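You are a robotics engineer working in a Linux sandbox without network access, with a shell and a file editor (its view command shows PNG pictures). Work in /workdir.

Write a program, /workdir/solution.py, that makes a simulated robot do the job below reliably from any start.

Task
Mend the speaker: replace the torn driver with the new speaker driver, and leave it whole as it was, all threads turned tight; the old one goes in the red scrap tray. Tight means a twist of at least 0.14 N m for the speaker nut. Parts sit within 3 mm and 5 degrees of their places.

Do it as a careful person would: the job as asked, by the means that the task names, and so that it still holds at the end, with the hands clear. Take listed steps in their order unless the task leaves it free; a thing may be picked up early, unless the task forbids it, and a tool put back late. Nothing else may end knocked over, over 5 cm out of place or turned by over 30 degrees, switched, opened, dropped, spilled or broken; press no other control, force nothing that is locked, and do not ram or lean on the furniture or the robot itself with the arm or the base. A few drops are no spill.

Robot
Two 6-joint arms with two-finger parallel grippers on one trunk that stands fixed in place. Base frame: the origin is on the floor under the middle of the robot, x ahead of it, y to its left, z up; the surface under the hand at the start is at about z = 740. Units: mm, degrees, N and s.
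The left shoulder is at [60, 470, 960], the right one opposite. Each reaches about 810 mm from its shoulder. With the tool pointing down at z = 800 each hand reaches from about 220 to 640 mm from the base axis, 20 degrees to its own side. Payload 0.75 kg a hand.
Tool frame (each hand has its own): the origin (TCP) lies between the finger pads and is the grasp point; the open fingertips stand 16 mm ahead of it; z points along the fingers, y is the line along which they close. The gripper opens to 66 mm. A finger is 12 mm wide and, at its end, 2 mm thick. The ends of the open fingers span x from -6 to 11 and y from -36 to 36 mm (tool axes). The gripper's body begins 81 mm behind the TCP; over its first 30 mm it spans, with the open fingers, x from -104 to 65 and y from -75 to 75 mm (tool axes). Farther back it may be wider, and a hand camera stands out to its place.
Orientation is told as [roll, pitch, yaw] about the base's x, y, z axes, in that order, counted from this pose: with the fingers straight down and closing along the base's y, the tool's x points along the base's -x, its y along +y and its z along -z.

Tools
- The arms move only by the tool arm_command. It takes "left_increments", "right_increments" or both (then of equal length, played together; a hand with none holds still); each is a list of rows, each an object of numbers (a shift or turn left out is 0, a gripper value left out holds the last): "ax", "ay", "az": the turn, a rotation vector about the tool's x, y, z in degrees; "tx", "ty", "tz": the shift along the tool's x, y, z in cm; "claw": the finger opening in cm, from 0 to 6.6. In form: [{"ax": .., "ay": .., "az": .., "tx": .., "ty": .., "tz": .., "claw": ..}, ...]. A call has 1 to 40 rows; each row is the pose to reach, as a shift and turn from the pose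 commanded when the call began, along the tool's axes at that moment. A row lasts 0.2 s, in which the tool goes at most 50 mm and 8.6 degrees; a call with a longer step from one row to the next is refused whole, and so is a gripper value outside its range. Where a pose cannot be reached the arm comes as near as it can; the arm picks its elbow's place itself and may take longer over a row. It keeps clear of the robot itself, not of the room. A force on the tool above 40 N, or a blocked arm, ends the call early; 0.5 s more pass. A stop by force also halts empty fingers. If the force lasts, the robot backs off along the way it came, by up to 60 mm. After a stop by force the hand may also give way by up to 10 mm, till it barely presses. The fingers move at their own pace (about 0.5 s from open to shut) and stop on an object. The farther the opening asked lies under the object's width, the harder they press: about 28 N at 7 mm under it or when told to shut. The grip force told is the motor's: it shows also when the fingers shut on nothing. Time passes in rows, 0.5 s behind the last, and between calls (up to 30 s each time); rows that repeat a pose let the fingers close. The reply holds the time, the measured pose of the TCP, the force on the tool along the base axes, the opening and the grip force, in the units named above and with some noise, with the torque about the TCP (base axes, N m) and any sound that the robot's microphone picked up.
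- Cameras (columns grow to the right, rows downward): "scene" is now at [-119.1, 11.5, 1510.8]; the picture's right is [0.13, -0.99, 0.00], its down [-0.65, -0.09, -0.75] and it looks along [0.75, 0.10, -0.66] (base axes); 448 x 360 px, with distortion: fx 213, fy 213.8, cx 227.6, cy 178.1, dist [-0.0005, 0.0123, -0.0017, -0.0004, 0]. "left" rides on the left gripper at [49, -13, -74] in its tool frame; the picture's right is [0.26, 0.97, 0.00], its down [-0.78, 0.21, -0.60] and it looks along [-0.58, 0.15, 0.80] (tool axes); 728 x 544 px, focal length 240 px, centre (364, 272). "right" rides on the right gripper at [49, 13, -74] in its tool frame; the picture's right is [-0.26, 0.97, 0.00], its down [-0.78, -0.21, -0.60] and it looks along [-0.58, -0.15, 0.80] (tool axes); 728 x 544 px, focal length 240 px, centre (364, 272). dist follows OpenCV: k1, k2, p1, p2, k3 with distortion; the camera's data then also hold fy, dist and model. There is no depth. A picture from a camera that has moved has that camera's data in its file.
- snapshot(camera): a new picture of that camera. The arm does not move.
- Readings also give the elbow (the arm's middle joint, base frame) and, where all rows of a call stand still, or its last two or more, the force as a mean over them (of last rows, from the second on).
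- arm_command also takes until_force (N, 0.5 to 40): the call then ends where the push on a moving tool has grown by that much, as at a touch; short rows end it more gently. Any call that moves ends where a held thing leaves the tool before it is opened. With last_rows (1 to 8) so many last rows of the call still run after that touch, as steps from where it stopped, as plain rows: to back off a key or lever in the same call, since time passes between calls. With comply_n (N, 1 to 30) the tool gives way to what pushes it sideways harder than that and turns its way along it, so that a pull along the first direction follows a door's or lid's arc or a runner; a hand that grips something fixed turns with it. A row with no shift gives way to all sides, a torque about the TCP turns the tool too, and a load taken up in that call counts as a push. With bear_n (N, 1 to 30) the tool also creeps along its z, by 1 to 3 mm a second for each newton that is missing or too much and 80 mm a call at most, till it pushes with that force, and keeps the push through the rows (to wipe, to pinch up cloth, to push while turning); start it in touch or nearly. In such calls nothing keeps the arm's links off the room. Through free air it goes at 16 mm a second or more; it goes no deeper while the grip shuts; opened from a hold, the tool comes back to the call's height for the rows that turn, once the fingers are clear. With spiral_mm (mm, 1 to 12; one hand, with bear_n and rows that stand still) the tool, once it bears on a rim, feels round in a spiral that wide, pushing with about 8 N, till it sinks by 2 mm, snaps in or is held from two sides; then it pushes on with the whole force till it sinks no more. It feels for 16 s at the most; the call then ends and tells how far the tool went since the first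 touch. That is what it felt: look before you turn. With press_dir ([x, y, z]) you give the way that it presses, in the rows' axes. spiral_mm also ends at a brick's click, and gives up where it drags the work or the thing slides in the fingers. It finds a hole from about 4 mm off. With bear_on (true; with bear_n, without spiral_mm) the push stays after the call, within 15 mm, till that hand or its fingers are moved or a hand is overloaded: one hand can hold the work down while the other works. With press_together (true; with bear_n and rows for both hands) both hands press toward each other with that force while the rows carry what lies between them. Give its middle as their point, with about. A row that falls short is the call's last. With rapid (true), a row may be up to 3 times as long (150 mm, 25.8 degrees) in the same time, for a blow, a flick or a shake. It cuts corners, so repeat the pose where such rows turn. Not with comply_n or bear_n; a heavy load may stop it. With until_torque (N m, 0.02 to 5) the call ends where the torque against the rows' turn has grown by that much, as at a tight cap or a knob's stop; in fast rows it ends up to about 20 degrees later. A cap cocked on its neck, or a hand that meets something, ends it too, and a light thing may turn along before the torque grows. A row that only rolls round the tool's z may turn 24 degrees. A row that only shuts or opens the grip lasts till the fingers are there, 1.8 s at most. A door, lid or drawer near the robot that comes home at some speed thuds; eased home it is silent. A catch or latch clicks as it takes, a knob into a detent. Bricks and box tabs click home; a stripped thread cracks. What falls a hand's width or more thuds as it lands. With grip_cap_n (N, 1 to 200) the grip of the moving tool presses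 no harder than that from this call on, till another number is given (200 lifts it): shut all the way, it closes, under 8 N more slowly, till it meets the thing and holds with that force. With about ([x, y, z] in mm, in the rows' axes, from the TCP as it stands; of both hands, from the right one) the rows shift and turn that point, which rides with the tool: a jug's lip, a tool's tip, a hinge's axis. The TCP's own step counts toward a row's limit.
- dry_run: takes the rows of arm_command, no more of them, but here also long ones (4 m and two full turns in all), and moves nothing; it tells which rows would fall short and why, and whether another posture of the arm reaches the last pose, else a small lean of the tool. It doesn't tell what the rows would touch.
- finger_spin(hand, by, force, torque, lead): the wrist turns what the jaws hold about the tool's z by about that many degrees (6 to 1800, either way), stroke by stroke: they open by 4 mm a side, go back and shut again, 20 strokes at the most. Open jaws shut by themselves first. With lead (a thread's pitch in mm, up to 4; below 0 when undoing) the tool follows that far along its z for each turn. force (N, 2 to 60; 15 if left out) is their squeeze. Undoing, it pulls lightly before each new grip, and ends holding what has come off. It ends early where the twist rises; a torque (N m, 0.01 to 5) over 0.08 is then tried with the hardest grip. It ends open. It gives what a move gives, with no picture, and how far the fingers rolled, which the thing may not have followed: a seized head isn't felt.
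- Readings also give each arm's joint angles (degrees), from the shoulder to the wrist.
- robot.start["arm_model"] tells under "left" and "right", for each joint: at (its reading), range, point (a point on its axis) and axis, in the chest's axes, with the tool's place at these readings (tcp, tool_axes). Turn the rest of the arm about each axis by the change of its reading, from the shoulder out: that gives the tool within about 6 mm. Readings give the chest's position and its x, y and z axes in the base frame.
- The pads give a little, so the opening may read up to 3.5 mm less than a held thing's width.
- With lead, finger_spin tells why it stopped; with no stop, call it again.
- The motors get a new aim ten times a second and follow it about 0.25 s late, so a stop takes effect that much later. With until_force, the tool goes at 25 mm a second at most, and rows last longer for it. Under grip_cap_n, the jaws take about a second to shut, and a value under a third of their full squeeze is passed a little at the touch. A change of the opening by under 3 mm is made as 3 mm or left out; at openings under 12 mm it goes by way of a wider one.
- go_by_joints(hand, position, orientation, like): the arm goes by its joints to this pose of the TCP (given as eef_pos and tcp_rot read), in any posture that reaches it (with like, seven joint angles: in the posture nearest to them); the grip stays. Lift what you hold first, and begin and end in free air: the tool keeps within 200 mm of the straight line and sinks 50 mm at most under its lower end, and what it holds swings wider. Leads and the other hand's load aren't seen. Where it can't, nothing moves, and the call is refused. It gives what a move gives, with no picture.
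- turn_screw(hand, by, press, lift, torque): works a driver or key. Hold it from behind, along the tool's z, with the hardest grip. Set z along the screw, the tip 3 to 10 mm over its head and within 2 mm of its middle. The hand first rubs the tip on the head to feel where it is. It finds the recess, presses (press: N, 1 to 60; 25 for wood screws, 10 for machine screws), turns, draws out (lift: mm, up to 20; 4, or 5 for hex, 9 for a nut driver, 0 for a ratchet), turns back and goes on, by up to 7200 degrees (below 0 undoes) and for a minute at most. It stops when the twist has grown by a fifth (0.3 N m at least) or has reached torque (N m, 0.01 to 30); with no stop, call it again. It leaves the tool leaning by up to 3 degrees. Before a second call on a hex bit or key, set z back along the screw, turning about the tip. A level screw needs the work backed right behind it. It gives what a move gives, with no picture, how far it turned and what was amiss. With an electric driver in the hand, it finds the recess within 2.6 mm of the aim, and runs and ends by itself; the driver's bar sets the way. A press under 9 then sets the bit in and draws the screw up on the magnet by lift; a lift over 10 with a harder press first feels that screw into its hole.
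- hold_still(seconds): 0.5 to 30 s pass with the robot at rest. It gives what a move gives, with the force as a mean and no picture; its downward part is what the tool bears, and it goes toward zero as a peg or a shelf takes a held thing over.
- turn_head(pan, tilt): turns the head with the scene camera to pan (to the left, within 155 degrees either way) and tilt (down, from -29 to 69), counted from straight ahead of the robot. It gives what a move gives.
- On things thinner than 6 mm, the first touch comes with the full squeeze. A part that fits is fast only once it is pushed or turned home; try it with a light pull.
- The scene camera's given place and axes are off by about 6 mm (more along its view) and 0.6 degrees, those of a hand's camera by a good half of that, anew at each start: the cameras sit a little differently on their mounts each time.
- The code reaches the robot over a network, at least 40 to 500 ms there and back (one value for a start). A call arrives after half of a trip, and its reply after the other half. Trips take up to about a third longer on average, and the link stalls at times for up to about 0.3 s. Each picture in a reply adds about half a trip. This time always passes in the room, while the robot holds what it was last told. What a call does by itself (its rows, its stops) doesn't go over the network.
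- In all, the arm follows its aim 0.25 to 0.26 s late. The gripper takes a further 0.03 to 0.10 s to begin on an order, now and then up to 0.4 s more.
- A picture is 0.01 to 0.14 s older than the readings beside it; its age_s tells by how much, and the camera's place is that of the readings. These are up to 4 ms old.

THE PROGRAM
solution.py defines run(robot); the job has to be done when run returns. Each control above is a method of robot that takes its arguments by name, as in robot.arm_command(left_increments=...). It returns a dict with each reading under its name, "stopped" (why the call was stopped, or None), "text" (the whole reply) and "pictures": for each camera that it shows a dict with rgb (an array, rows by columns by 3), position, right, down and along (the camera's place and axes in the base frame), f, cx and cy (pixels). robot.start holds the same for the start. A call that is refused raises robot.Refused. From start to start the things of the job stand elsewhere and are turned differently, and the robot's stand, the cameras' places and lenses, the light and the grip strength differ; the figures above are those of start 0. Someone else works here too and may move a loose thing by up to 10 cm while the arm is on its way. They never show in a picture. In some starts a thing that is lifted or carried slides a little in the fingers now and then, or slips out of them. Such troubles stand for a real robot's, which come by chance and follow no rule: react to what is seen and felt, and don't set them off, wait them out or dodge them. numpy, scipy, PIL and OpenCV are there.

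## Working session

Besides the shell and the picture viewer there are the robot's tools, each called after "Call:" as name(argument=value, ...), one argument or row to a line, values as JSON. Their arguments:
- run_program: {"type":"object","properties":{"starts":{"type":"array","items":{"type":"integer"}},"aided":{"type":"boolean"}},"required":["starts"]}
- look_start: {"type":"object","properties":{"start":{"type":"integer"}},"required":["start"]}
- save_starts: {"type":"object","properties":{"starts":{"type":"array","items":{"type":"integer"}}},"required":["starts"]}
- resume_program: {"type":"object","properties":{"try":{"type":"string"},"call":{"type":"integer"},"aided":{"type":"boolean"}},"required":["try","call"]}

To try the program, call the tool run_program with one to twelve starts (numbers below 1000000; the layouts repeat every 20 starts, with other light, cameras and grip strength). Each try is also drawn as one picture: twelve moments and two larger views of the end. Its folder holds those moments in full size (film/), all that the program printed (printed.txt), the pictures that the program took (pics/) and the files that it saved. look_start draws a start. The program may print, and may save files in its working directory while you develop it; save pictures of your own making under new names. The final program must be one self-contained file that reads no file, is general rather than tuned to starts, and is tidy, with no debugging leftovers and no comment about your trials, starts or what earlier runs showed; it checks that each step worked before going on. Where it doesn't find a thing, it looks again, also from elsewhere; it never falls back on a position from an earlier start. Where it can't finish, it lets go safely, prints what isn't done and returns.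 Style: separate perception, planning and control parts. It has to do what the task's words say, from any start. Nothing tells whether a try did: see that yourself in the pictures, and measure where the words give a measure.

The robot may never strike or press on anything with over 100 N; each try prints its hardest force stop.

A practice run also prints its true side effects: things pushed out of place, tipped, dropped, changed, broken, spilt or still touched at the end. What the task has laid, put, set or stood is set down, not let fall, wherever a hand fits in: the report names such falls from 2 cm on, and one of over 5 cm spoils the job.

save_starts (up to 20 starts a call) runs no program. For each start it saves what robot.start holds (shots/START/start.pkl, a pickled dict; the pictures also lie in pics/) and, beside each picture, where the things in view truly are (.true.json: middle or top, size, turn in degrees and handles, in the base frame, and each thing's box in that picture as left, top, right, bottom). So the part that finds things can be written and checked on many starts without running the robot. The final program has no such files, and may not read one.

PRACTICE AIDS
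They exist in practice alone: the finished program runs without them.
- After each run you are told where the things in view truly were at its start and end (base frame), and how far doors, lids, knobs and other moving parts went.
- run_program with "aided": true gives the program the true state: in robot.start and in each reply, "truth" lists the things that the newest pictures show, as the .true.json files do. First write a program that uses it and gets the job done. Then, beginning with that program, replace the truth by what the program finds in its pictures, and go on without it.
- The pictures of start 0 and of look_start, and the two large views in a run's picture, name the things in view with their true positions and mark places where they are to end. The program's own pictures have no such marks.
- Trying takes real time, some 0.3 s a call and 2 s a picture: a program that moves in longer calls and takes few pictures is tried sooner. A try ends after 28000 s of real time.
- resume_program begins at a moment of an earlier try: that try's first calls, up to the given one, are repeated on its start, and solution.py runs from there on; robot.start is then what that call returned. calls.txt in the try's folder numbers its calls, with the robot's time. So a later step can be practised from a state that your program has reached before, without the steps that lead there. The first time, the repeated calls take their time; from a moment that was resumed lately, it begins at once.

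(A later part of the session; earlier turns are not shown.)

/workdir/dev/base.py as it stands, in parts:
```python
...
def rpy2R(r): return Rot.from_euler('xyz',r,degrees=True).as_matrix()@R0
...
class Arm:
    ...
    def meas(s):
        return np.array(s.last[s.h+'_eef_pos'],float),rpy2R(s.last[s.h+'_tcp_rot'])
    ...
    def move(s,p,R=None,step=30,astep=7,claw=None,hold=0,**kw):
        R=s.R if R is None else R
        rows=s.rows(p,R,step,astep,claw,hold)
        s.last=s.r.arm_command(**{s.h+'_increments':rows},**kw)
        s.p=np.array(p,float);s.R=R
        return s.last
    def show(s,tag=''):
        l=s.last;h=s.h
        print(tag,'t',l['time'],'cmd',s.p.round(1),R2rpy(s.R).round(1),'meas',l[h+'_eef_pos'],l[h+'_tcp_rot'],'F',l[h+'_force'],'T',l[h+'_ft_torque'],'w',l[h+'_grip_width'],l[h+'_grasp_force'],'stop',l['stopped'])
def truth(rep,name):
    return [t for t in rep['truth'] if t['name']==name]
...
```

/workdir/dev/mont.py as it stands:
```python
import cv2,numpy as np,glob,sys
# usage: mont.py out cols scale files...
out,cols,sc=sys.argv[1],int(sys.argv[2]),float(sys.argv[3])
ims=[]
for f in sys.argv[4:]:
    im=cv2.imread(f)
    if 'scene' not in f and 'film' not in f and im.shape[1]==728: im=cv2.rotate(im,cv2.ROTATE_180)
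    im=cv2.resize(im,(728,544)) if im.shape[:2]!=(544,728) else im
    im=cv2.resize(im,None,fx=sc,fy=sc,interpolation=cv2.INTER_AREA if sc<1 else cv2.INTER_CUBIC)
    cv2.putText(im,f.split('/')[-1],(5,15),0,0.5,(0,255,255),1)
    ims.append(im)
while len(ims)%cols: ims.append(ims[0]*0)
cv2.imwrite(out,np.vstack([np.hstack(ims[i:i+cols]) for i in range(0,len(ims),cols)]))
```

```bash
cd /workdir; python3 -c "
import pickle,numpy as np
np.set_printoptions(precision=2,suppress=True,linewidth=200)
log=pickle.load(open('runs/005_start0/log.pkl','rb'))
q0=log[0][3]
print(q0)
for h,tag,t,q,qm,qr,F,T in log[:44]:
    print(tag,round((q-q0)[0],1),qm-q,qr-qm,F)
for s in range(3):
  log=pickle.load(open(f'runs/005_start{s}/log.pkl','rb'))
  for k in range(3):
    l=log[k*44:k*44+44]
    e=np.array([x[4]-x[3] for x in l])
    up=e[5:11].mean(0);dn=e[24:31].mean(0)
    print(s,k,'band',(dn-up)/2,'bias',(dn+up)/2,'sd',e[24:31].std(0))
"
```

```text
[29.45 22.64 89.75  0.04 67.63 59.39]
tri 0.0 [-0.07 -0.42  0.15 -0.09  0.23 -0.23] [-0.08  0.09 -0.1   0.05  0.04 -0.05] [-2.1, 1.6, 1.1]
tri 0.2 [-0.26 -0.38 -0.1  -0.25 -0.04 -0.14] [ 0.01  0.04 -0.05  0.01  0.    0.05] [-1.4, 0.2, 1.1]
tri 0.4 [-0.32 -0.47 -0.23 -0.14 -0.13 -0.32] [-0.03  0.03 -0.12 -0.    0.1   0.03] [0.2, 0.8, 1.9]
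tri 0.6 [-0.28 -0.52 -0.32 -0.37 -0.15 -0.38] [ 0.03  0.08 -0.04  0.03  0.11 -0.01] [0.7, 0.7, 2.3]
tri 0.8 [-0.3  -0.4  -0.35 -0.37  0.07 -0.08] [-0.05  0.06 -0.11  0.03  0.09 -0.01] [1.0, 0.2, 2.0]
tri 1.0 [-0.34 -0.47 -0.36 -0.24 -0.16 -0.24] [-0.02 -0.07  0.01  0.   -0.07 -0.04] [0.5, 0.1, 1.2]
tri 1.2 [-0.28 -0.37 -0.52 -0.3   0.28 -0.26] [-0.07  0.03  0.07  0.06 -0.02 -0.02] [-0.5, 1.5, 0.9]
tri 1.4 [-0.21 -0.31 -0.53 -0.46  0.21 -0.23] [-0.04 -0.03 -0.03  0.02 -0.05 -0.06] [-0.1, 0.2, 1.5]
tri 1.6 [-0.39 -0.48 -0.31 -0.27 -0.02 -0.18] [-0.06 -0.05  0.05  0.03 -0.01 -0.01] [-0.1, -0.4, 1.9]
tri 1.8 [-0.18 -0.42 -0.38 -0.17 -0.03 -0.11] [-0.08  0.08 -0.07  0.03  0.1   0.03] [-0.7, -0.2, 1.6]
tri 2.0 [-0.31 -0.38 -0.44 -0.34 -0.02 -0.28] [-0.04  0.05 -0.01 -0.    0.09 -0.  ] [-0.8, 1.3, 1.1]
tri 1.8 [-0.09 -0.15 -0.2  -0.24  0.05 -0.12] [-0.06  0.01 -0.06 -0.    0.12  0.04] [-0.7, 1.1, 1.6]
tri 1.6 [ 0.15  0.08 -0.07 -0.12  0.02  0.16] [-0.1  -0.02  0.02  0.08 -0.05 -0.04] [1.8, -0.9, 1.4]
tri 1.4 [0.24 0.24 0.16 0.08 0.23 0.34] [ 0.01  0.03 -0.02 -0.02  0.03 -0.03] [-2.9, 0.3, -0.9]
tri 1.2 [ 0.23  0.46 -0.02 -0.05  0.07  0.4 ] [ 0.02  0.   -0.03  0.01 -0.    0.01] [0.4, -1.5, -1.6]
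tri 1.0 [ 0.39  0.66  0.07 -0.29  0.28  0.64] [-0.04  0.    0.08  0.05 -0.11 -0.03] [0.4, -0.4, -2.3]
tri 0.8 [ 0.36  0.86 -0.13 -0.09  0.44  0.52] [-0.11  0.01 -0.02  0.05  0.03 -0.11] [-0.9, -0.6, -1.6]
tri 0.6 [ 0.32  0.84  0.03 -0.12  0.22  0.49] [-0.07  0.03  0.02 -0.02 -0.06  0.02] [2.2, -1.9, -2.2]
tri 0.4 [ 0.36  1.01  0.03 -0.2   0.28  0.65] [-0.01 -0.05  0.02 -0.04 -0.01 -0.04] [0.6, -1.4, -2.3]
tri 0.2 [ 0.44  1.15 -0.08 -0.18  0.53  0.81] [-0.09  0.01  0.03 -0.06 -0.06  0.01] [-0.4, -0.5, -2.3]
tri 0.0 [ 0.25  1.09  0.13 -0.02  0.39  0.25] [ 0.   -0.03  0.02 -0.02  0.08 -0.03] [0.4, 0.0, -3.1]
tri -0.2 [0.38 0.89 0.14 0.06 0.19 0.43] [-0.03 -0.02  0.    0.   -0.02 -0.01] [1.8, -1.2, -2.1]
tri -0.4 [0.33 1.02 0.16 0.09 0.31 0.55] [ 0.02  0.04 -0.01 -0.03  0.05 -0.03] [0.7, -0.4, -2.6]
tri -0.6 [ 0.45  1.03  0.1  -0.2   0.35  0.46] [-0.   -0.07  0.05 -0.04  0.02 -0.04] [1.7, -0.9, -2.1]
tri -0.8 [ 0.18  0.96  0.18 -0.08  0.3   0.21] [-0.03  0.   -0.03 -0.06 -0.03  0.  ] [0.7, -0.3, -2.4]
tri -1.0 [ 0.37  1.19 -0.18 -0.14  0.64  0.49] [-0.02 -0.03  0.02 -0.   -0.08 -0.08] [-0.1, 0.0, -2.7]
tri -1.2 [ 0.31  0.86  0.03 -0.06  0.01  0.55] [-0.07 -0.    0.02  0.01  0.06 -0.04] [2.7, -1.8, -1.8]
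tri -1.4 [ 0.32  0.85  0.28  0.04 -0.04  0.68] [-0.07  0.01 -0.03  0.02  0.01 -0.07] [0.7, -0.8, -2.3]
tri -1.6 [0.18 0.93 0.23 0.19 0.09 0.15] [-0.03  0.03 -0.09 -0.03  0.08 -0.03] [-0.6, -1.7, -2.4]
tri -1.8 [0.17 1.14 0.07 0.33 0.36 0.25] [-0.02  0.02 -0.03  0.03  0.   -0.03] [-0.1, -0.4, -3.6]
tri -2.0 [0.18 1.05 0.28 0.16 0.27 0.48] [-0.03  0.01 -0.04  0.    0.1  -0.06] [0.5, -0.8, -3.0]
tri -1.8 [-0.01  0.73 -0.05 -0.22  0.21  0.24] [-0.04  0.03 -0.    0.08 -0.04 -0.02] [0.6, -1.5, -1.2]
tri -1.6 [-0.22  0.52 -0.21 -0.26  0.31  0.08] [-0.04 -0.06 -0.04  0.02  0.05 -0.07] [-0.3, 0.8, -1.1]
tri -1.4 [-0.3   0.26 -0.36 -0.31  0.09 -0.15] [-0.05 -0.   -0.09  0.07  0.08 -0.03] [3.6, -1.1, 0.2]
tri -1.2 [-0.29  0.09 -0.4  -0.22  0.01 -0.24] [-0.06 -0.03 -0.05  0.08  0.06 -0.04] [1.2, 0.5, 0.3]
tri -1.0 [-0.25 -0.07 -0.2  -0.39 -0.13 -0.29] [ 0.   -0.07  0.05  0.05 -0.   -0.09] [2.4, -0.4, 1.2]
tri -0.8 [-0.27 -0.29 -0.35 -0.31 -0.06 -0.  ] [ 0.02 -0.05 -0.01 -0.03  0.03 -0.08] [0.8, -0.4, 0.7]
tri -0.6 [-0.39 -0.47 -0.17 -0.26 -0.27 -0.21] [-0.06  0.04  0.02  0.02  0.03 -0.08] [1.6, -0.2, 1.6]
tri -0.4 [-0.32 -0.28 -0.29 -0.16 -0.06 -0.33] [-0.03 -0.06 -0.06  0.02  0.03  0.04] [-0.4, 0.8, 2.0]
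tri -0.2 [-0.26 -0.42 -0.4  -0.05 -0.13 -0.37] [-0.1  -0.02  0.04  0.01 -0.1  -0.01] [1.5, -0.1, 1.3]
tri 0.0 [-0.2  -0.3  -0.3  -0.26  0.22 -0.4 ] [-0.05  0.06 -0.05  0.02  0.04  0.02] [-2.6, 1.3, 0.4]
rest 0.0 [-0.18 -0.19 -0.37 -0.22  0.32 -0.4 ] [ 0.03 -0.05  0.02 -0.02 -0.06  0.01] [-0.8, 1.6, 1.4]
rest 0.0 [-0.13 -0.14 -0.35 -0.28  0.34 -0.32] [-0.03  0.   -0.    0.04 -0.07 -0.06] [-0.7, 1.0, 1.5]
rest 0.0 [-0.1  -0.14 -0.29 -0.28  0.28 -0.3 ] [-0.05  0.   -0.06  0.04 -0.01  0.01] [-1.3, 1.5, 0.9]
0 0 band [0.26 0.7  0.28 0.18 0.1  0.31] bias [-0.02  0.3  -0.15 -0.12  0.14  0.09] sd [0.08 0.12 0.15 0.16 0.22 0.18]
0 1 band [0.3  0.71 0.2  0.17 0.   0.37] bias [ 0.04  0.7  -0.19 -0.72  0.19  0.25] sd [0.04 0.1  0.11 0.08 0.14 0.1 ]
0 2 band [0.21 0.64 0.39 0.17 0.09 0.01] bias [-0.06  0.03  0.25  0.48 -0.19 -0.24] sd [0.04 0.1  0.12 0.1  0.12 0.1 ]
1 0 band [0.31 0.71 0.18 0.17 0.17 0.31] bias [-0.01  0.54 -0.19 -0.33  0.25  0.16] sd [0.06 0.06 0.07 0.1  0.16 0.15]
1 1 band [0.32 0.78 0.18 0.13 0.14 0.18] bias [-0.06  1.04 -0.29 -0.72  0.39  0.09] sd [0.1  0.13 0.21 0.07 0.29 0.17]
1 2 band [0.19 0.6  0.42 0.16 0.   0.23] bias [-0.27 -0.02  0.41  0.84 -0.26 -0.58] sd [0.09 0.07 0.07 0.13 0.16 0.12]
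2 0 band [0.22 0.84 0.12 0.12 0.24 0.18] bias [-0.    0.5  -0.22 -0.16  0.32  0.07] sd [0.08 0.09 0.11 0.13 0.13 0.11]
2 1 band [0.27 0.8  0.22 0.15 0.15 0.3 ] bias [ 0.    0.84 -0.14 -0.62  0.23  0.11] sd [0.08 0.1  0.11 0.11 0.16 0.16]
2 2 band [0.22 0.63 0.3  0.15 0.16 0.01] bias [-0.15 -0.03  0.42  0.69 -0.24 -0.42] sd [0.11 0.07 0.1  0.16 0.17 0.12]
```

```bash
cd /workdir; cat >> dev/base.py <<'EOF'
def settle(A,p,R,n=4,tol=1.0,g=1.0,**kw):
    p=np.array(p,float)
    for i in range(n):
        a,B=A.meas();e=p-a;w=Rot.from_matrix(R@B.T).as_rotvec()
        if np.linalg.norm(e)<tol and np.degrees(np.linalg.norm(w))<0.6: break
        A.move(A.p+g*e,Rot.from_rotvec(g*w).as_matrix()@A.R,hold=1,**kw)
def things(rep): return [(t['name'][8:],t['centre'],t['yaw'],t['tilt']) for t in rep['truth'] if 'centre' in t and not any(w in t['name'] for w in('leaflet','board','tray'))]
EOF
cat > dev/e1.py <<'EOF'
def run(robot):
    b=truth(robot.start,'speaker grille')[0];c=np.array(b['centre']);yaw=b['yaw']
    h='left' if c[1]>0 else 'right';o='right' if h=='left' else 'left'
    A=Arm(robot,h);B=Arm(robot,o)
    B.move([330,-300 if o=='right' else 300,1020],rpy2R([0,0,0]))
    y=yaw+180 if yaw<-90 else yaw
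    R=rpy2R([0,0,y])
    A.move([c[0],c[1],950],R,hold=1)
    A.move([c[0],c[1],865],R,hold=1);settle(A,[c[0],c[1],865],R);A.show();robot.snapshot(camera=h)
    A.move(A.p+[0,0,-38],step=8,hold=1);settle(A,[c[0],c[1],827],R);A.show()
    A.move(A.p,claw=0,hold=3);A.show()
    for i in range(12):
        a,_=A.meas()
        A.move(A.p+[0,0,5]+0.7*np.r_[(c-a)[:2],0],hold=2,step=5);A.show();print('    ',things(A.last))
    r=robot.hold_still(seconds=5);print(r[h+'_force'],things(r))
    A.move(A.p+[0,0,-15],hold=3,step=5);A.show();print('    ',things(A.last))
    robot.snapshot(camera=h)
EOF
cat dev/base.py dev/e1.py > solution.py
```

```text
(no output)
```

Call:
run_program(
  starts=[1,3,4,6,9],
  aided=true,
)

```text
start 1: the program ran to its end; ended at 39 s after 26 calls; force stops 0; side effects: sk grille is still touched; picture: runs/006_start1/film.png
truly, at the start (base frame, mm): speaker body middle [492.0, 384.0, 789.0], turned -72.0 degrees; speaker driver middle [509.0, 171.0, 763.0], turned 33.0 degrees; speaker grille middle [492.0, 384.0, 817.0], turned -72.0 degrees; red scrap tray top [565.0, -197.0, 744.0], turned -117.0 degrees; work board middle [542.0, 226.0, 745.0], turned -91.0 degrees; scrap tray middle [565.0, -197.0, 750.0], turned -117.0 degrees
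truly, at the end (base frame, mm): speaker body middle [498.0, 381.0, 828.0], turned -72.0 degrees; speaker driver middle [509.0, 171.0, 763.0], turned 33.0 degrees; speaker grille middle [499.0, 381.0, 855.0], turned -72.0 degrees; red scrap tray top [565.0, -197.0, 744.0], turned -117.0 degrees; work board middle [542.0, 226.0, 745.0], turned -91.0 degrees; speaker leaflet middle [716.0, 224.0, 883.0], turned -91.0 degrees; scrap tray middle [565.0, -197.0, 750.0], turned -117.0 degrees
, 384.9, 839.5] [-2.4, 1.3, -71.8] F [-1.5, 0.2, -9.1] T [-0.07, -0.05, -0.06] w 55.2 33.6 stop None
     [('body', [491.0, 384.0, 803.0], -72.0, 2), ('driver', [509.0, 171.0, 763.0], 33.0, 0), ('grille', [492.0, 384.0, 831.0], -72.0, 2)]
 t 24.9 cmd [499.  380.6 860.6] [ -0.2  -0.1 -71.6] meas [490.9, 384.9, 840.5] [-2.7, 1.4, -71.9] F [-0.4, -0.3, -11.2] T [-0.07, -0.1, -0.04] w 55.2 33.2 stop None
     [('body', [490.0, 384.0, 804.0], -72.0, 3), ('driver', [509.0, 171.0, 763.0], 33.0, 0), ('grille', [491.0, 384.0, 832.0], -72.0, 3)]
 t 26.3 cmd [499.8 380.  865.6] [ -0.2  -0.1 -71.6] meas [491.1, 384.8, 845.2] [-2.9, 1.5, -71.8] F [0.6, 0.5, -10.7] T [-0.06, -0.08, -0.04] w 55.2 33.1 stop None
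     [('body', [490.0, 384.0, 809.0], -72.0, 3), ('driver', [509.0, 171.0, 763.0], 33.0, 0), ('grille', [491.0, 384.0, 836.0], -72.0, 3)]
 t 27.6 cmd [500.4 379.4 870.6] [ -0.2  -0.1 -71.6] meas [493.3, 383.2, 850.2] [-2.7, 1.5, -71.8] F [2.1, 0.2, -10.9] T [-0.05, -0.06, -0.02] w 55.2 33.4 stop None
     [('body', [492.0, 383.0, 814.0], -72.0, 3), ('driver', [509.0, 171.0, 763.0], 33.0, 0), ('grille', [493.0, 383.0, 841.0], -72.0, 3)]
 t 29.0 cmd [499.5 380.  875.6] [ -0.2  -0.1 -71.6] meas [492.3, 383.4, 854.8] [-2.9, 1.6, -71.8] F [0.9, 0.3, -10.4] T [-0.07, -0.1, -0.01] w 55.2 32.7 stop None
     [('body', [491.0, 383.0, 818.0], -72.0, 3), ('driver', [509.0, 171.0, 763.0], 33.0, 0), ('grille', [492.0, 383.0, 846.0], -72.0, 3)]
 t 30.3 cmd [499.3 380.4 880.6] [ -0.2  -0.1 -71.6] meas [491.8, 383.4, 859.6] [-2.8, 1.5, -71.8] F [1.7, -0.6, -11.0] T [-0.05, -0.08, -0.06] w 55.2 33.1 stop None
     [('body', [491.0, 383.0, 823.0], -72.0, 3), ('driver', [509.0, 171.0, 763.0], 33.0, 0), ('grille', [492.0, 383.0, 851.0], -72.0, 3)]
 t 31.7 cmd [499.4 380.8 885.6] [ -0.2  -0.1 -71.6] meas [492.3, 383.4, 864.0] [-2.9, 1.6, -71.8] F [0.4, 0.0, -11.5] T [-0.05, -0.08, 0.01] w 55.2 33.0 stop None
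     [('body', [491.0, 383.0, 827.0], -72.0, 3), ('driver', [509.0, 171.0, 763.0], 33.0, 0), ('grille', [492.0, 383.0, 855.0], -72.0, 3)]
[3.4, 0.1, -9.9] [('body', [492.0, 383.0, 829.0], -72.0, 2), ('driver', [509.0, 171.0, 763.0], 33.0, 0), ('grille', [494.0, 382.0, 857.0], -72.0, 2)]
 t 39.0 cmd [499.4 380.8 870.6] [ -0.2  -0.1 -71.6] meas [498.3, 382.0, 864.0] [-1.1, 0.6, -71.8] F [1.6, -1.1, -5.2] T [-0.03, 0.11, 0.0] w 55.2 33.1 stop None
     [('body', [498.0, 381.0, 828.0], -72.0, 1), ('driver', [509.0, 171.0, 763.0], 33.0, 0), ('grille', [499.0, 381.0, 855.0], -72.0, 1)]

start 3: the program ran to its end; ended at 51 s after 29 calls; force stops 3, the hardest at 64 N; side effects: none; picture: runs/006_start3/film.png
truly, at the start (base frame, mm): speaker body middle [476.0, 279.0, 789.0], turned -107.0 degrees; speaker driver middle [308.0, 161.0, 763.0], turned -125.0 degrees; speaker grille middle [476.0, 279.0, 817.0], turned -107.0 degrees; red scrap tray top [390.0, -284.0, 744.0], turned -111.0 degrees; work board middle [463.0, 148.0, 745.0], turned -92.0 degrees; speaker leaflet middle [637.0, 141.0, 883.0], turned -92.0 degrees; scrap tray middle [390.0, -284.0, 750.0], turned -111.0 degrees
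truly, at the end (base frame, mm): speaker body middle [477.0, 279.0, 789.0], turned -107.0 degrees; speaker driver middle [308.0, 161.0, 763.0], turned -125.0 degrees; speaker grille middle [477.0, 279.0, 817.0], turned -107.0 degrees; red scrap tray top [390.0, -284.0, 744.0], turned -111.0 degrees; work board middle [464.0, 148.0, 745.0], turned -92.0 degrees; speaker leaflet middle [637.0, 141.0, 883.0], turned -92.0 degrees; scrap tray middle [390.0, -284.0, 750.0], turned -111.0 degrees
.8 73.1] meas [474.8, 279.5, 877.3] [0.4, 0.3, 72.9] F [-0.2, -0.9, -3.0] T [0.02, -0.12, 0.03] w 57.2 0.0 stop None
     [('body', [477.0, 279.0, 789.0], -107.0, 0), ('driver', [308.0, 161.0, 763.0], -125.0, 0), ('grille', [477.0, 279.0, 817.0], -107.0, 0)]
 t 33.9 cmd [462.1 284.8 753.9] [ 7.1 -0.8 73.1] meas [475.9, 279.0, 883.0] [0.2, 0.3, 72.9] F [1.0, -0.4, -3.7] T [0.0, -0.05, 0.0] w 57.2 0.1 stop None
     [('body', [477.0, 279.0, 789.0], -107.0, 0), ('driver', [308.0, 161.0, 763.0], -125.0, 0), ('grille', [477.0, 279.0, 817.0], -107.0, 0)]
 t 35.6 cmd [462.2 284.8 758.9] [ 7.1 -0.8 73.1] meas [474.7, 279.5, 887.5] [0.3, 0.3, 72.9] F [-0.1, -0.8, -3.7] T [-0.02, -0.03, 0.01] w 57.2 0.0 stop None
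     [('body', [477.0, 279.0, 789.0], -107.0, 0), ('driver', [308.0, 161.0, 763.0], -125.0, 0), ('grille', [477.0, 279.0, 817.0], -107.0, 0)]
 t 37.2 cmd [463.1 284.5 763.9] [ 7.1 -0.8 73.1] meas [475.4, 279.2, 892.8] [0.3, 0.3, 72.9] F [0.8, -0.5, -3.0] T [0.0, -0.06, -0.02] w 57.2 0.2 stop None
     [('body', [477.0, 279.0, 789.0], -107.0, 0), ('driver', [308.0, 161.0, 763.0], -125.0, 0), ('grille', [477.0, 279.0, 817.0], -107.0, 0)]
 t 38.9 cmd [463.5 284.3 768.9] [ 7.1 -0.8 73.1] meas [474.8, 279.5, 897.1] [0.4, 0.3, 72.9] F [0.0, 0.0, -3.2] T [-0.03, -0.07, 0.03] w 57.2 0.0 stop None
     [('body', [477.0, 279.0, 789.0], -107.0, 0), ('driver', [308.0, 161.0, 763.0], -125.0, 0), ('grille', [477.0, 279.0, 817.0], -107.0, 0)]
 t 40.7 cmd [464.4 284.  773.9] [ 7.1 -0.8 73.1] meas [475.1, 279.5, 902.8] [0.4, 0.3, 72.9] F [0.4, -1.0, -3.0] T [-0.05, -0.07, 0.02] w 57.2 0.1 stop None
     [('body', [477.0, 279.0, 789.0], -107.0, 0), ('driver', [308.0, 161.0, 763.0], -125.0, 0), ('grille', [477.0, 279.0, 817.0], -107.0, 0)]
 t 42.4 cmd [465.  283.6 778.9] [ 7.1 -0.8 73.1] meas [475.3, 279.4, 907.8] [0.3, 0.3, 72.9] F [-0.6, -0.3, -1.9] T [0.02, -0.05, 0.0] w 57.2 0.0 stop None
     [('body', [477.0, 279.0, 789.0], -107.0, 0), ('driver', [308.0, 161.0, 763.0], -125.0, 0), ('grille', [477.0, 279.0, 817.0], -107.0, 0)]
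[1.3, 0.7, -2.6] [('body', [477.0, 279.0, 789.0], -107.0, 0), ('driver', [308.0, 161.0, 763.0], -125.0, 0), ('grille', [477.0, 279.0, 817.0], -107.0, 0)]
 t 50.3 cmd [465.  283.6 763.9] [ 7.1 -0.8 73.1] meas [481.1, 276.9, 907.3] [-1.5, 0.5, 72.9] F [-1.4, 0.0, 0.7] T [0.03, -0.01, 0.02] w 57.2 0.2 stop None
     [('body', [477.0, 279.0, 789.0], -107.0, 0), ('driver', [308.0, 161.0, 763.0], -125.0, 0), ('grille', [477.0, 279.0, 817.0], -107.0, 0)]

start 4: the program ran to its end; ended at 41 s after 29 calls; force stops 0; side effects: sk grille is still touched; picture: runs/006_start4/film.png
truly, at the start (base frame, mm): speaker body middle [422.0, 101.0, 789.0], turned -120.0 degrees; speaker driver middle [393.0, -67.0, 763.0], turned -46.0 degrees; speaker grille middle [422.0, 101.0, 817.0], turned -120.0 degrees; red scrap tray top [398.0, -292.0, 744.0], turned -86.0 degrees; scrap tray middle [398.0, -292.0, 750.0], turned -86.0 degrees; work board middle [452.0, 130.0, 745.0], turned -91.0 degrees; speaker leaflet middle [626.0, 128.0, 883.0], turned -91.0 degrees
truly, at the end (base frame, mm): speaker body middle [423.0, 96.0, 822.0], turned -120.0 degrees; speaker driver middle [393.0, -67.0, 763.0], turned -46.0 degrees; speaker grille middle [423.0, 96.0, 850.0], turned -120.0 degrees; red scrap tray top [398.0, -292.0, 744.0], turned -86.0 degrees; work board middle [452.0, 130.0, 745.0], turned -91.0 degrees; speaker leaflet middle [626.0, 128.0, 883.0], turned -91.0 degrees; scrap tray middle [398.0, -292.0, 750.0], turned -86.0 degrees
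 [421.6, 102.1, 839.4] [2.0, -0.8, 59.7] F [-3.1, 3.1, -8.6] T [-0.03, 0.02, -0.03] w 55.5 32.9 stop None
     [('body', [419.0, 103.0, 803.0], -120.0, 1), ('driver', [393.0, -67.0, 763.0], -46.0, 0), ('grille', [420.0, 102.0, 831.0], -120.0, 1)]
 t 26.8 cmd [424.8  95.5 860.7] [-0.1 -0.3 60. ] meas [422.0, 101.2, 843.0] [2.1, -0.8, 59.7] F [-0.4, 1.1, -9.3] T [-0.05, 0.01, -0.07] w 55.5 32.6 stop None
     [('body', [419.0, 101.0, 807.0], -120.0, 1), ('driver', [393.0, -67.0, 763.0], -46.0, 0), ('grille', [420.0, 101.0, 834.0], -120.0, 1)]
 t 28.1 cmd [424.8  95.4 865.7] [-0.1 -0.3 60. ] meas [420.5, 102.6, 843.4] [2.7, -1.0, 59.7] F [-0.5, 0.8, -9.6] T [-0.05, -0.02, -0.05] w 55.5 32.9 stop None
     [('body', [417.0, 103.0, 807.0], -120.0, 2), ('driver', [393.0, -67.0, 763.0], -46.0, 0), ('grille', [418.0, 103.0, 835.0], -120.0, 2)]
 t 29.5 cmd [425.8  94.3 870.7] [-0.1 -0.3 60. ] meas [422.4, 100.7, 848.4] [2.6, -0.9, 59.7] F [-0.5, 0.5, -9.3] T [-0.09, -0.02, -0.07] w 55.5 32.8 stop None
     [('body', [419.0, 101.0, 812.0], -120.0, 2), ('driver', [393.0, -67.0, 763.0], -46.0, 0), ('grille', [420.0, 101.0, 840.0], -120.0, 2)]
 t 30.9 cmd [425.5  94.5 875.7] [-0.1 -0.3 60. ] meas [421.5, 101.1, 850.5] [2.9, -1.0, 59.7] F [1.5, -0.1, -10.1] T [-0.04, -0.02, -0.06] w 55.5 32.9 stop None
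     [('body', [418.0, 102.0, 814.0], -120.0, 2), ('driver', [393.0, -67.0, 763.0], -46.0, 0), ('grille', [419.0, 101.0, 842.0], -120.0, 2)]
 t 32.3 cmd [425.9  94.4 880.7] [-0.1 -0.3 60. ] meas [421.7, 101.1, 853.3] [3.1, -1.1, 59.7] F [1.1, -1.4, -10.9] T [-0.06, 0.0, -0.08] w 55.5 32.6 stop None
     [('body', [418.0, 102.0, 817.0], -120.0, 2), ('driver', [393.0, -67.0, 763.0], -46.0, 0), ('grille', [419.0, 101.0, 845.0], -120.0, 2)]
 t 33.6 cmd [426.1  94.3 885.7] [-0.1 -0.3 60. ] meas [422.1, 100.3, 857.8] [3.2, -1.1, 59.7] F [2.1, -1.0, -10.9] T [-0.09, 0.0, -0.05] w 55.5 32.3 stop None
     [('body', [418.0, 101.0, 822.0], -120.0, 2), ('driver', [393.0, -67.0, 763.0], -46.0, 0), ('grille', [420.0, 101.0, 849.0], -120.0, 2)]
[2.5, -1.9, -9.3] [('body', [419.0, 100.0, 824.0], -120.0, 2), ('driver', [393.0, -67.0, 763.0], -46.0, 0), ('grille', [420.0, 99.0, 852.0], -120.0, 2)]
 t 41.2 cmd [426.1  94.3 870.7] [-0.1 -0.3 60. ] meas [425.4, 96.3, 858.2] [1.4, -0.6, 59.7] F [3.2, -3.1, -7.1] T [0.05, 0.06, -0.04] w 55.5 32.9 stop None
     [('body', [423.0, 96.0, 822.0], -120.0, 1), ('driver', [393.0, -67.0, 763.0], -46.0, 0), ('grille', [423.0, 96.0, 850.0], -120.0, 1)]

start 6: the program ran to its end; ended at 50 s after 29 calls; force stops 0; side effects: sk grille is still touched; sk grille does not stay where it was left; picture: runs/006_start6/film.png
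truly, at the start (base frame, mm): speaker body middle [428.0, 383.0, 789.0], turned -137.0 degrees; speaker driver middle [392.0, 137.0, 763.0], turned 125.0 degrees; speaker grille middle [428.0, 383.0, 817.0], turned -137.0 degrees; red scrap tray top [444.0, -163.0, 744.0], turned -95.0 degrees; scrap tray middle [444.0, -163.0, 750.0], turned -95.0 degrees; work board middle [448.0, 240.0, 745.0], turned -91.0 degrees; speaker leaflet middle [621.0, 236.0, 883.0], turned -91.0 degrees
truly, at the end (base frame, mm): speaker body middle [437.0, 380.0, 833.0], turned -137.0 degrees; speaker driver middle [392.0, 137.0, 763.0], turned 125.0 degrees; speaker grille middle [437.0, 380.0, 861.0], turned -137.0 degrees; red scrap tray top [444.0, -163.0, 744.0], turned -95.0 degrees; work board middle [448.0, 240.0, 745.0], turned -91.0 degrees; speaker leaflet middle [621.0, 236.0, 883.0], turned -91.0 degrees; scrap tray middle [444.0, -163.0, 750.0], turned -95.0 degrees
eas [427.7, 383.5, 840.0] [2.1, 1.6, 43.1] F [0.3, 0.4, -11.9] T [-0.07, -0.05, -0.05] w 55.5 32.6 stop None
     [('body', [428.0, 384.0, 804.0], -137.0, 2), ('driver', [392.0, 137.0, 763.0], 125.0, 0), ('grille', [429.0, 383.0, 831.0], -137.0, 2)]
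 t 32.9 cmd [436.  379.7 861.1] [-0.3  0.2 43.1] meas [428.6, 383.2, 845.0] [2.1, 1.6, 43.1] F [1.0, -0.4, -10.6] T [0.0, -0.1, -0.01] w 55.5 32.5 stop None
     [('body', [428.0, 383.0, 809.0], -137.0, 2), ('driver', [392.0, 137.0, 763.0], 125.0, 0), ('grille', [429.0, 383.0, 836.0], -137.0, 2)]
 t 34.5 cmd [435.5 379.6 866.1] [-0.3  0.2 43.1] meas [427.9, 383.6, 850.6] [2.1, 1.6, 43.1] F [0.3, -0.7, -10.6] T [0.0, -0.06, -0.02] w 55.5 32.6 stop None
     [('body', [428.0, 384.0, 815.0], -137.0, 2), ('driver', [392.0, 137.0, 763.0], 125.0, 0), ('grille', [429.0, 383.0, 842.0], -137.0, 2)]
 t 36.1 cmd [435.6 379.2 871.1] [-0.3  0.2 43.1] meas [427.2, 383.6, 854.9] [2.1, 1.6, 43.1] F [0.3, 0.7, -11.3] T [0.0, -0.05, -0.08] w 55.5 33.0 stop None
     [('body', [427.0, 384.0, 819.0], -137.0, 2), ('driver', [392.0, 137.0, 763.0], 125.0, 0), ('grille', [428.0, 383.0, 846.0], -137.0, 2)]
 t 37.8 cmd [436.2 378.7 876.1] [-0.3  0.2 43.1] meas [428.3, 383.3, 859.4] [2.2, 1.7, 43.1] F [0.0, -0.7, -11.5] T [-0.01, -0.11, -0.02] w 55.5 33.4 stop None
     [('body', [428.0, 383.0, 823.0], -137.0, 2), ('driver', [392.0, 137.0, 763.0], 125.0, 0), ('grille', [429.0, 383.0, 851.0], -137.0, 2)]
 t 39.4 cmd [436.  378.5 881.1] [-0.3  0.2 43.1] meas [428.3, 383.3, 863.7] [2.0, 1.6, 43.1] F [1.5, -0.2, -11.2] T [-0.05, -0.08, -0.07] w 55.5 32.1 stop None
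     [('body', [428.0, 383.0, 828.0], -137.0, 2), ('driver', [392.0, 137.0, 763.0], 125.0, 0), ('grille', [429.0, 383.0, 855.0], -137.0, 2)]
 t 41.0 cmd [435.8 378.3 886.1] [-0.3  0.2 43.1] meas [428.2, 383.1, 869.2] [2.1, 1.7, 43.2] F [-0.3, 0.8, -11.3] T [-0.02, -0.08, -0.05] w 55.5 32.9 stop None
     [('body', [428.0, 383.0, 833.0], -137.0, 2), ('driver', [392.0, 137.0, 763.0], 125.0, 0), ('grille', [429.0, 383.0, 861.0], -137.0, 2)]
[1.3, -0.7, -10.4] [('body', [430.0, 383.0, 835.0], -137.0, 2), ('driver', [392.0, 137.0, 763.0], 125.0, 0), ('grille', [430.0, 382.0, 863.0], -137.0, 2)]
 t 48.9 cmd [435.8 378.3 871.1] [-0.3  0.2 43.1] meas [435.9, 381.0, 869.2] [0.2, 0.4, 43.1] F [0.4, 0.0, -5.0] T [0.01, 0.08, -0.04] w 55.5 32.4 stop None
     [('body', [437.0, 380.0, 833.0], -137.0, 0), ('driver', [392.0, 137.0, 763.0], 125.0, 0), ('grille', [437.0, 380.0, 861.0], -137.0, 0)]

start 9: the program ran to its end; ended at 53 s after 29 calls; force stops 2, the hardest at 56 N; side effects: none; picture: runs/006_start9/film.png
truly, at the start (base frame, mm): speaker body middle [308.0, -23.0, 789.0], turned -100.0 degrees; speaker driver middle [451.0, 195.0, 763.0], turned 68.0 degrees; speaker grille middle [308.0, -23.0, 817.0], turned -100.0 degrees; red scrap tray top [404.0, -289.0, 744.0], turned -74.0 degrees; scrap tray middle [404.0, -289.0, 750.0], turned -74.0 degrees; work board middle [468.0, 144.0, 745.0], turned -90.0 degrees; speaker leaflet middle [641.0, 144.0, 883.0], turned -90.0 degrees
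truly, at the end (base frame, mm): speaker body middle [309.0, -23.0, 789.0], turned -100.0 degrees; speaker driver middle [451.0, 195.0, 763.0], turned 68.0 degrees; speaker grille middle [309.0, -23.0, 817.0], turned -100.0 degrees; red scrap tray top [404.0, -289.0, 744.0], turned -74.0 degrees; work board middle [468.0, 144.0, 745.0], turned -90.0 degrees; scrap tray middle [404.0, -289.0, 750.0], turned -74.0 degrees; speaker leaflet middle [641.0, 144.0, 883.0], turned -90.0 degrees
3 745.2] [ 1.4  3.4 76.6] meas [312.5, -34.6, 857.9] [0.0, -0.3, 80.1] F [-3.7, -6.5, 0.7] T [0.1, -0.01, 0.06] w 0.0 19.6 stop None
     [('body', [309.0, -23.0, 789.0], -100.0, 0), ('driver', [451.0, 195.0, 763.0], 68.0, 0), ('grille', [309.0, -23.0, 817.0], -100.0, 0)]
 t 35.4 cmd [298.8 -31.2 750.2] [ 1.4  3.4 76.6] meas [308.7, -27.7, 863.5] [0.0, -0.3, 80.0] F [-2.8, -6.3, 0.1] T [0.06, -0.01, 0.05] w 0.0 20.3 stop None
     [('body', [309.0, -23.0, 789.0], -100.0, 0), ('driver', [451.0, 195.0, 763.0], 68.0, 0), ('grille', [309.0, -23.0, 817.0], -100.0, 0)]
 t 37.1 cmd [298.4 -27.9 755.2] [ 1.4  3.4 76.6] meas [307.6, -24.8, 868.4] [0.1, -0.1, 80.0] F [-2.7, -6.2, -0.1] T [0.04, -0.03, 0.04] w 0.0 19.8 stop None
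     [('body', [309.0, -23.0, 789.0], -100.0, 0), ('driver', [451.0, 195.0, 763.0], 68.0, 0), ('grille', [309.0, -23.0, 817.0], -100.0, 0)]
 t 38.8 cmd [298.6 -26.6 760.2] [ 1.4  3.4 76.6] meas [307.9, -23.3, 872.6] [0.1, -0.1, 80.0] F [-3.8, -6.8, -0.2] T [0.1, -0.03, 0.04] w 0.0 20.1 stop None
     [('body', [309.0, -23.0, 789.0], -100.0, 0), ('driver', [451.0, 195.0, 763.0], 68.0, 0), ('grille', [309.0, -23.0, 817.0], -100.0, 0)]
 t 40.6 cmd [298.7 -26.4 765.2] [ 1.4  3.4 76.6] meas [307.6, -24.1, 873.9] [0.2, 0.2, 80.0] F [-1.5, -4.5, -1.2] T [0.06, 0.0, 0.06] w 0.0 20.6 stop None
     [('body', [309.0, -23.0, 789.0], -100.0, 0), ('driver', [451.0, 195.0, 763.0], 68.0, 0), ('grille', [309.0, -23.0, 817.0], -100.0, 0)]
 t 42.3 cmd [299.  -25.7 770.2] [ 1.4  3.4 76.6] meas [308.1, -23.0, 878.4] [0.2, 0.2, 80.0] F [-1.4, -2.1, -1.3] T [0.02, 0.03, 0.02] w 0.0 20.4 stop None
     [('body', [309.0, -23.0, 789.0], -100.0, 0), ('driver', [451.0, 195.0, 763.0], 68.0, 0), ('grille', [309.0, -23.0, 817.0], -100.0, 0)]
 t 43.9 cmd [298.9 -25.7 775.2] [ 1.4  3.4 76.6] meas [307.1, -24.5, 879.4] [0.4, 0.8, 80.0] F [-0.8, -2.4, -2.6] T [0.11, 0.0, 0.02] w 0.0 20.2 stop None
     [('body', [309.0, -23.0, 789.0], -100.0, 0), ('driver', [451.0, 195.0, 763.0], 68.0, 0), ('grille', [309.0, -23.0, 817.0], -100.0, 0)]
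[0.4, -1.1, -0.9] [('body', [309.0, -23.0, 789.0], -100.0, 0), ('driver', [451.0, 195.0, 763.0], 68.0, 0), ('grille', [309.0, -23.0, 817.0], -100.0, 0)]
 t 51.9 cmd [298.9 -25.7 760.2] [ 1.4  3.4 76.6] meas [310.1, -18.0, 878.3] [-0.2, -0.9, 80.0] F [2.0, 0.9, 2.2] T [-0.03, 0.09, 0.03] w 0.0 20.2 stop None
     [('body', [309.0, -23.0, 789.0], -100.0, 0), ('driver', [451.0, 195.0, 763.0], 68.0, 0), ('grille', [309.0, -23.0, 817.0], -100.0, 0)]
```

```bash
cd /workdir; cat >> dev/base.py <<'EOF'
import builtins
_LOG=open('log.txt','w')
def print(*a):
    builtins.print(*a,file=_LOG);_LOG.flush()
EOF
cat > dev/e1.py <<'EOF'
def run(robot):
    b=truth(robot.start,'speaker grille')[0];c=np.array(b['centre']);yaw=b['yaw']
    A=Arm(robot,'left');B=Arm(robot,'right')
    u=np.array([np.cos(np.radians(yaw)),np.sin(np.radians(yaw)),0])
    RB=rpy2R([0,-58,yaw+180]);z=RB[:,2]
    hp=np.r_[c[:2],778]+u*62
    A.move([c[0]-50,c[1]+150,980],rpy2R([0,0,0]))
    B.move(hp-z*70+[0,0,80],RB,hold=1);B.show()
    B.move(hp-z*70,RB,hold=1);settle(B,hp-z*70,RB);B.show();robot.snapshot(camera='right')
    R=rpy2R([0,0,yaw+180]);gp=np.r_[c[:2],827]-u*0
    A.move(gp+[0,0,120],R,hold=1);A.show();robot.snapshot(camera='right')
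    B.move(B.p+z*70,step=5,until_force=10);B.show();robot.snapshot(camera='right');robot.snapshot(camera='scene')
    B.move(B.p,claw=0,hold=3);B.show();robot.snapshot(camera='right');print(things(B.last))
    A.move(gp+[0,0,38],R,hold=1);settle(A,gp+[0,0,38],R);A.show();robot.snapshot(camera='left')
    A.move(A.p+[0,0,-38],step=8,hold=1,until_force=10);A.show();print(A.last['text'])
    robot.snapshot(camera='left');robot.snapshot(camera='right');robot.snapshot(camera='scene')
EOF
cat dev/base.py dev/e1.py > solution.py
```

```text
(no output)
```

Call:
run_program(
  starts=[4],
  aided=true,
)

```text
start 4: the program ran to its end; ended at 25 s after 25 calls; force stops 0; side effects: none; picture: runs/007_start4/film.png
truly, at the start (base frame, mm): speaker body middle [422.0, 101.0, 789.0], turned -120.0 degrees; speaker driver middle [393.0, -67.0, 763.0], turned -46.0 degrees; speaker grille middle [422.0, 101.0, 817.0], turned -120.0 degrees; red scrap tray top [398.0, -292.0, 744.0], turned -86.0 degrees; scrap tray middle [398.0, -292.0, 750.0], turned -86.0 degrees; work board middle [452.0, 130.0, 745.0], turned -91.0 degrees; speaker leaflet middle [626.0, 128.0, 883.0], turned -91.0 degrees
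truly, at the end (base frame, mm): speaker body middle [424.0, 104.0, 789.0], turned -119.0 degrees; speaker driver middle [393.0, -67.0, 763.0], turned -46.0 degrees; speaker grille middle [424.0, 104.0, 817.0], turned -119.0 degrees; red scrap tray top [398.0, -292.0, 744.0], turned -86.0 degrees; work board middle [452.0, 130.0, 745.0], turned -91.0 degrees; speaker leaflet middle [626.0, 128.0, 883.0], turned -91.0 degrees; scrap tray middle [398.0, -292.0, 750.0], turned -86.0 degrees
```

```bash
cd /workdir; d=$(ls -d runs/*|tail -1); cat $d/log.txt | grep -v "^left_\|^right_\|^chest"; python3 dev/mont.py pics/a.png 3 0.8 $(ls $d/pics/*.png | tail -n +4)
```

```text
 t 4.4 cmd [361.3  -4.1 895.1] [ -0. -58.  60.] meas [357.8, -19.2, 921.7] [5.6, -50.7, 48.3] F [-0.4, -0.4, 2.1] T [-0.08, 0.0, -0.01] w 66.0 0.1 stop None
 t 10.6 cmd [378.   23.4 723.5] [-10.8 -65.1  75.8] meas [365.6, -5.3, 813.3] [0.7, -57.7, 58.5] F [-1.0, -2.9, -0.1] T [0.08, 0.0, 0.0] w 66.0 0.1 stop None
 t 13.2 cmd [422. 101. 947.] [ 0.  0. 60.] meas [421.5, 102.5, 946.6] [0.0, 0.1, 59.9] F [-4.6, 5.0, -1.5] T [-0.06, -0.03, -0.04] w 66.0 0.0 stop None
 t 15.1 cmd [407.7  74.8 686.4] [-10.8 -65.1  75.8] meas [372.8, 4.7, 799.6] [0.5, -57.3, 58.6] F [2.5, 3.4, -1.8] T [-0.08, 0.09, -0.01] w 66.0 0.0 stop stopped in row 6 (right hand): the force on the tool changed by as much as was asked; the commanded pose now lies on the row's line, as far along as the tool got
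 t 17.1 cmd [407.7  74.8 686.4] [-10.8 -65.1  75.8] meas [372.7, 4.6, 799.7] [0.6, -57.4, 58.5] F [2.3, 2.1, -0.3] T [-0.05, 0.07, 0.01] w 0.0 25.8 stop None
[('body', [424.0, 104.0, 789.0], -119.0, 0), ('driver', [393.0, -67.0, 763.0], -46.0, 0), ('grille', [424.0, 104.0, 817.0], -119.0, 0)]
 t 22.5 cmd [423.9  98.7 865.5] [-0.2 -0.1 60. ] meas [422.1, 100.3, 864.4] [0.2, 0.0, 60.0] F [-3.5, 4.0, -1.3] T [0.0, -0.03, 0.07] w 66.0 0.1 stop None
 t 24.9 cmd [423.9  98.7 827.5] [-0.2 -0.1 60. ] meas [426.3, 97.5, 833.4] [-0.9, 0.1, 60.0] F [1.0, 0.4, 2.0] T [0.01, 0.11, -0.04] w 66.0 0.0 stop None
time: 24.9
left joints allow a turn about the tool's z of: [280.0, -70.0]
head pan, tilt: [-4.1, 60.1]
```

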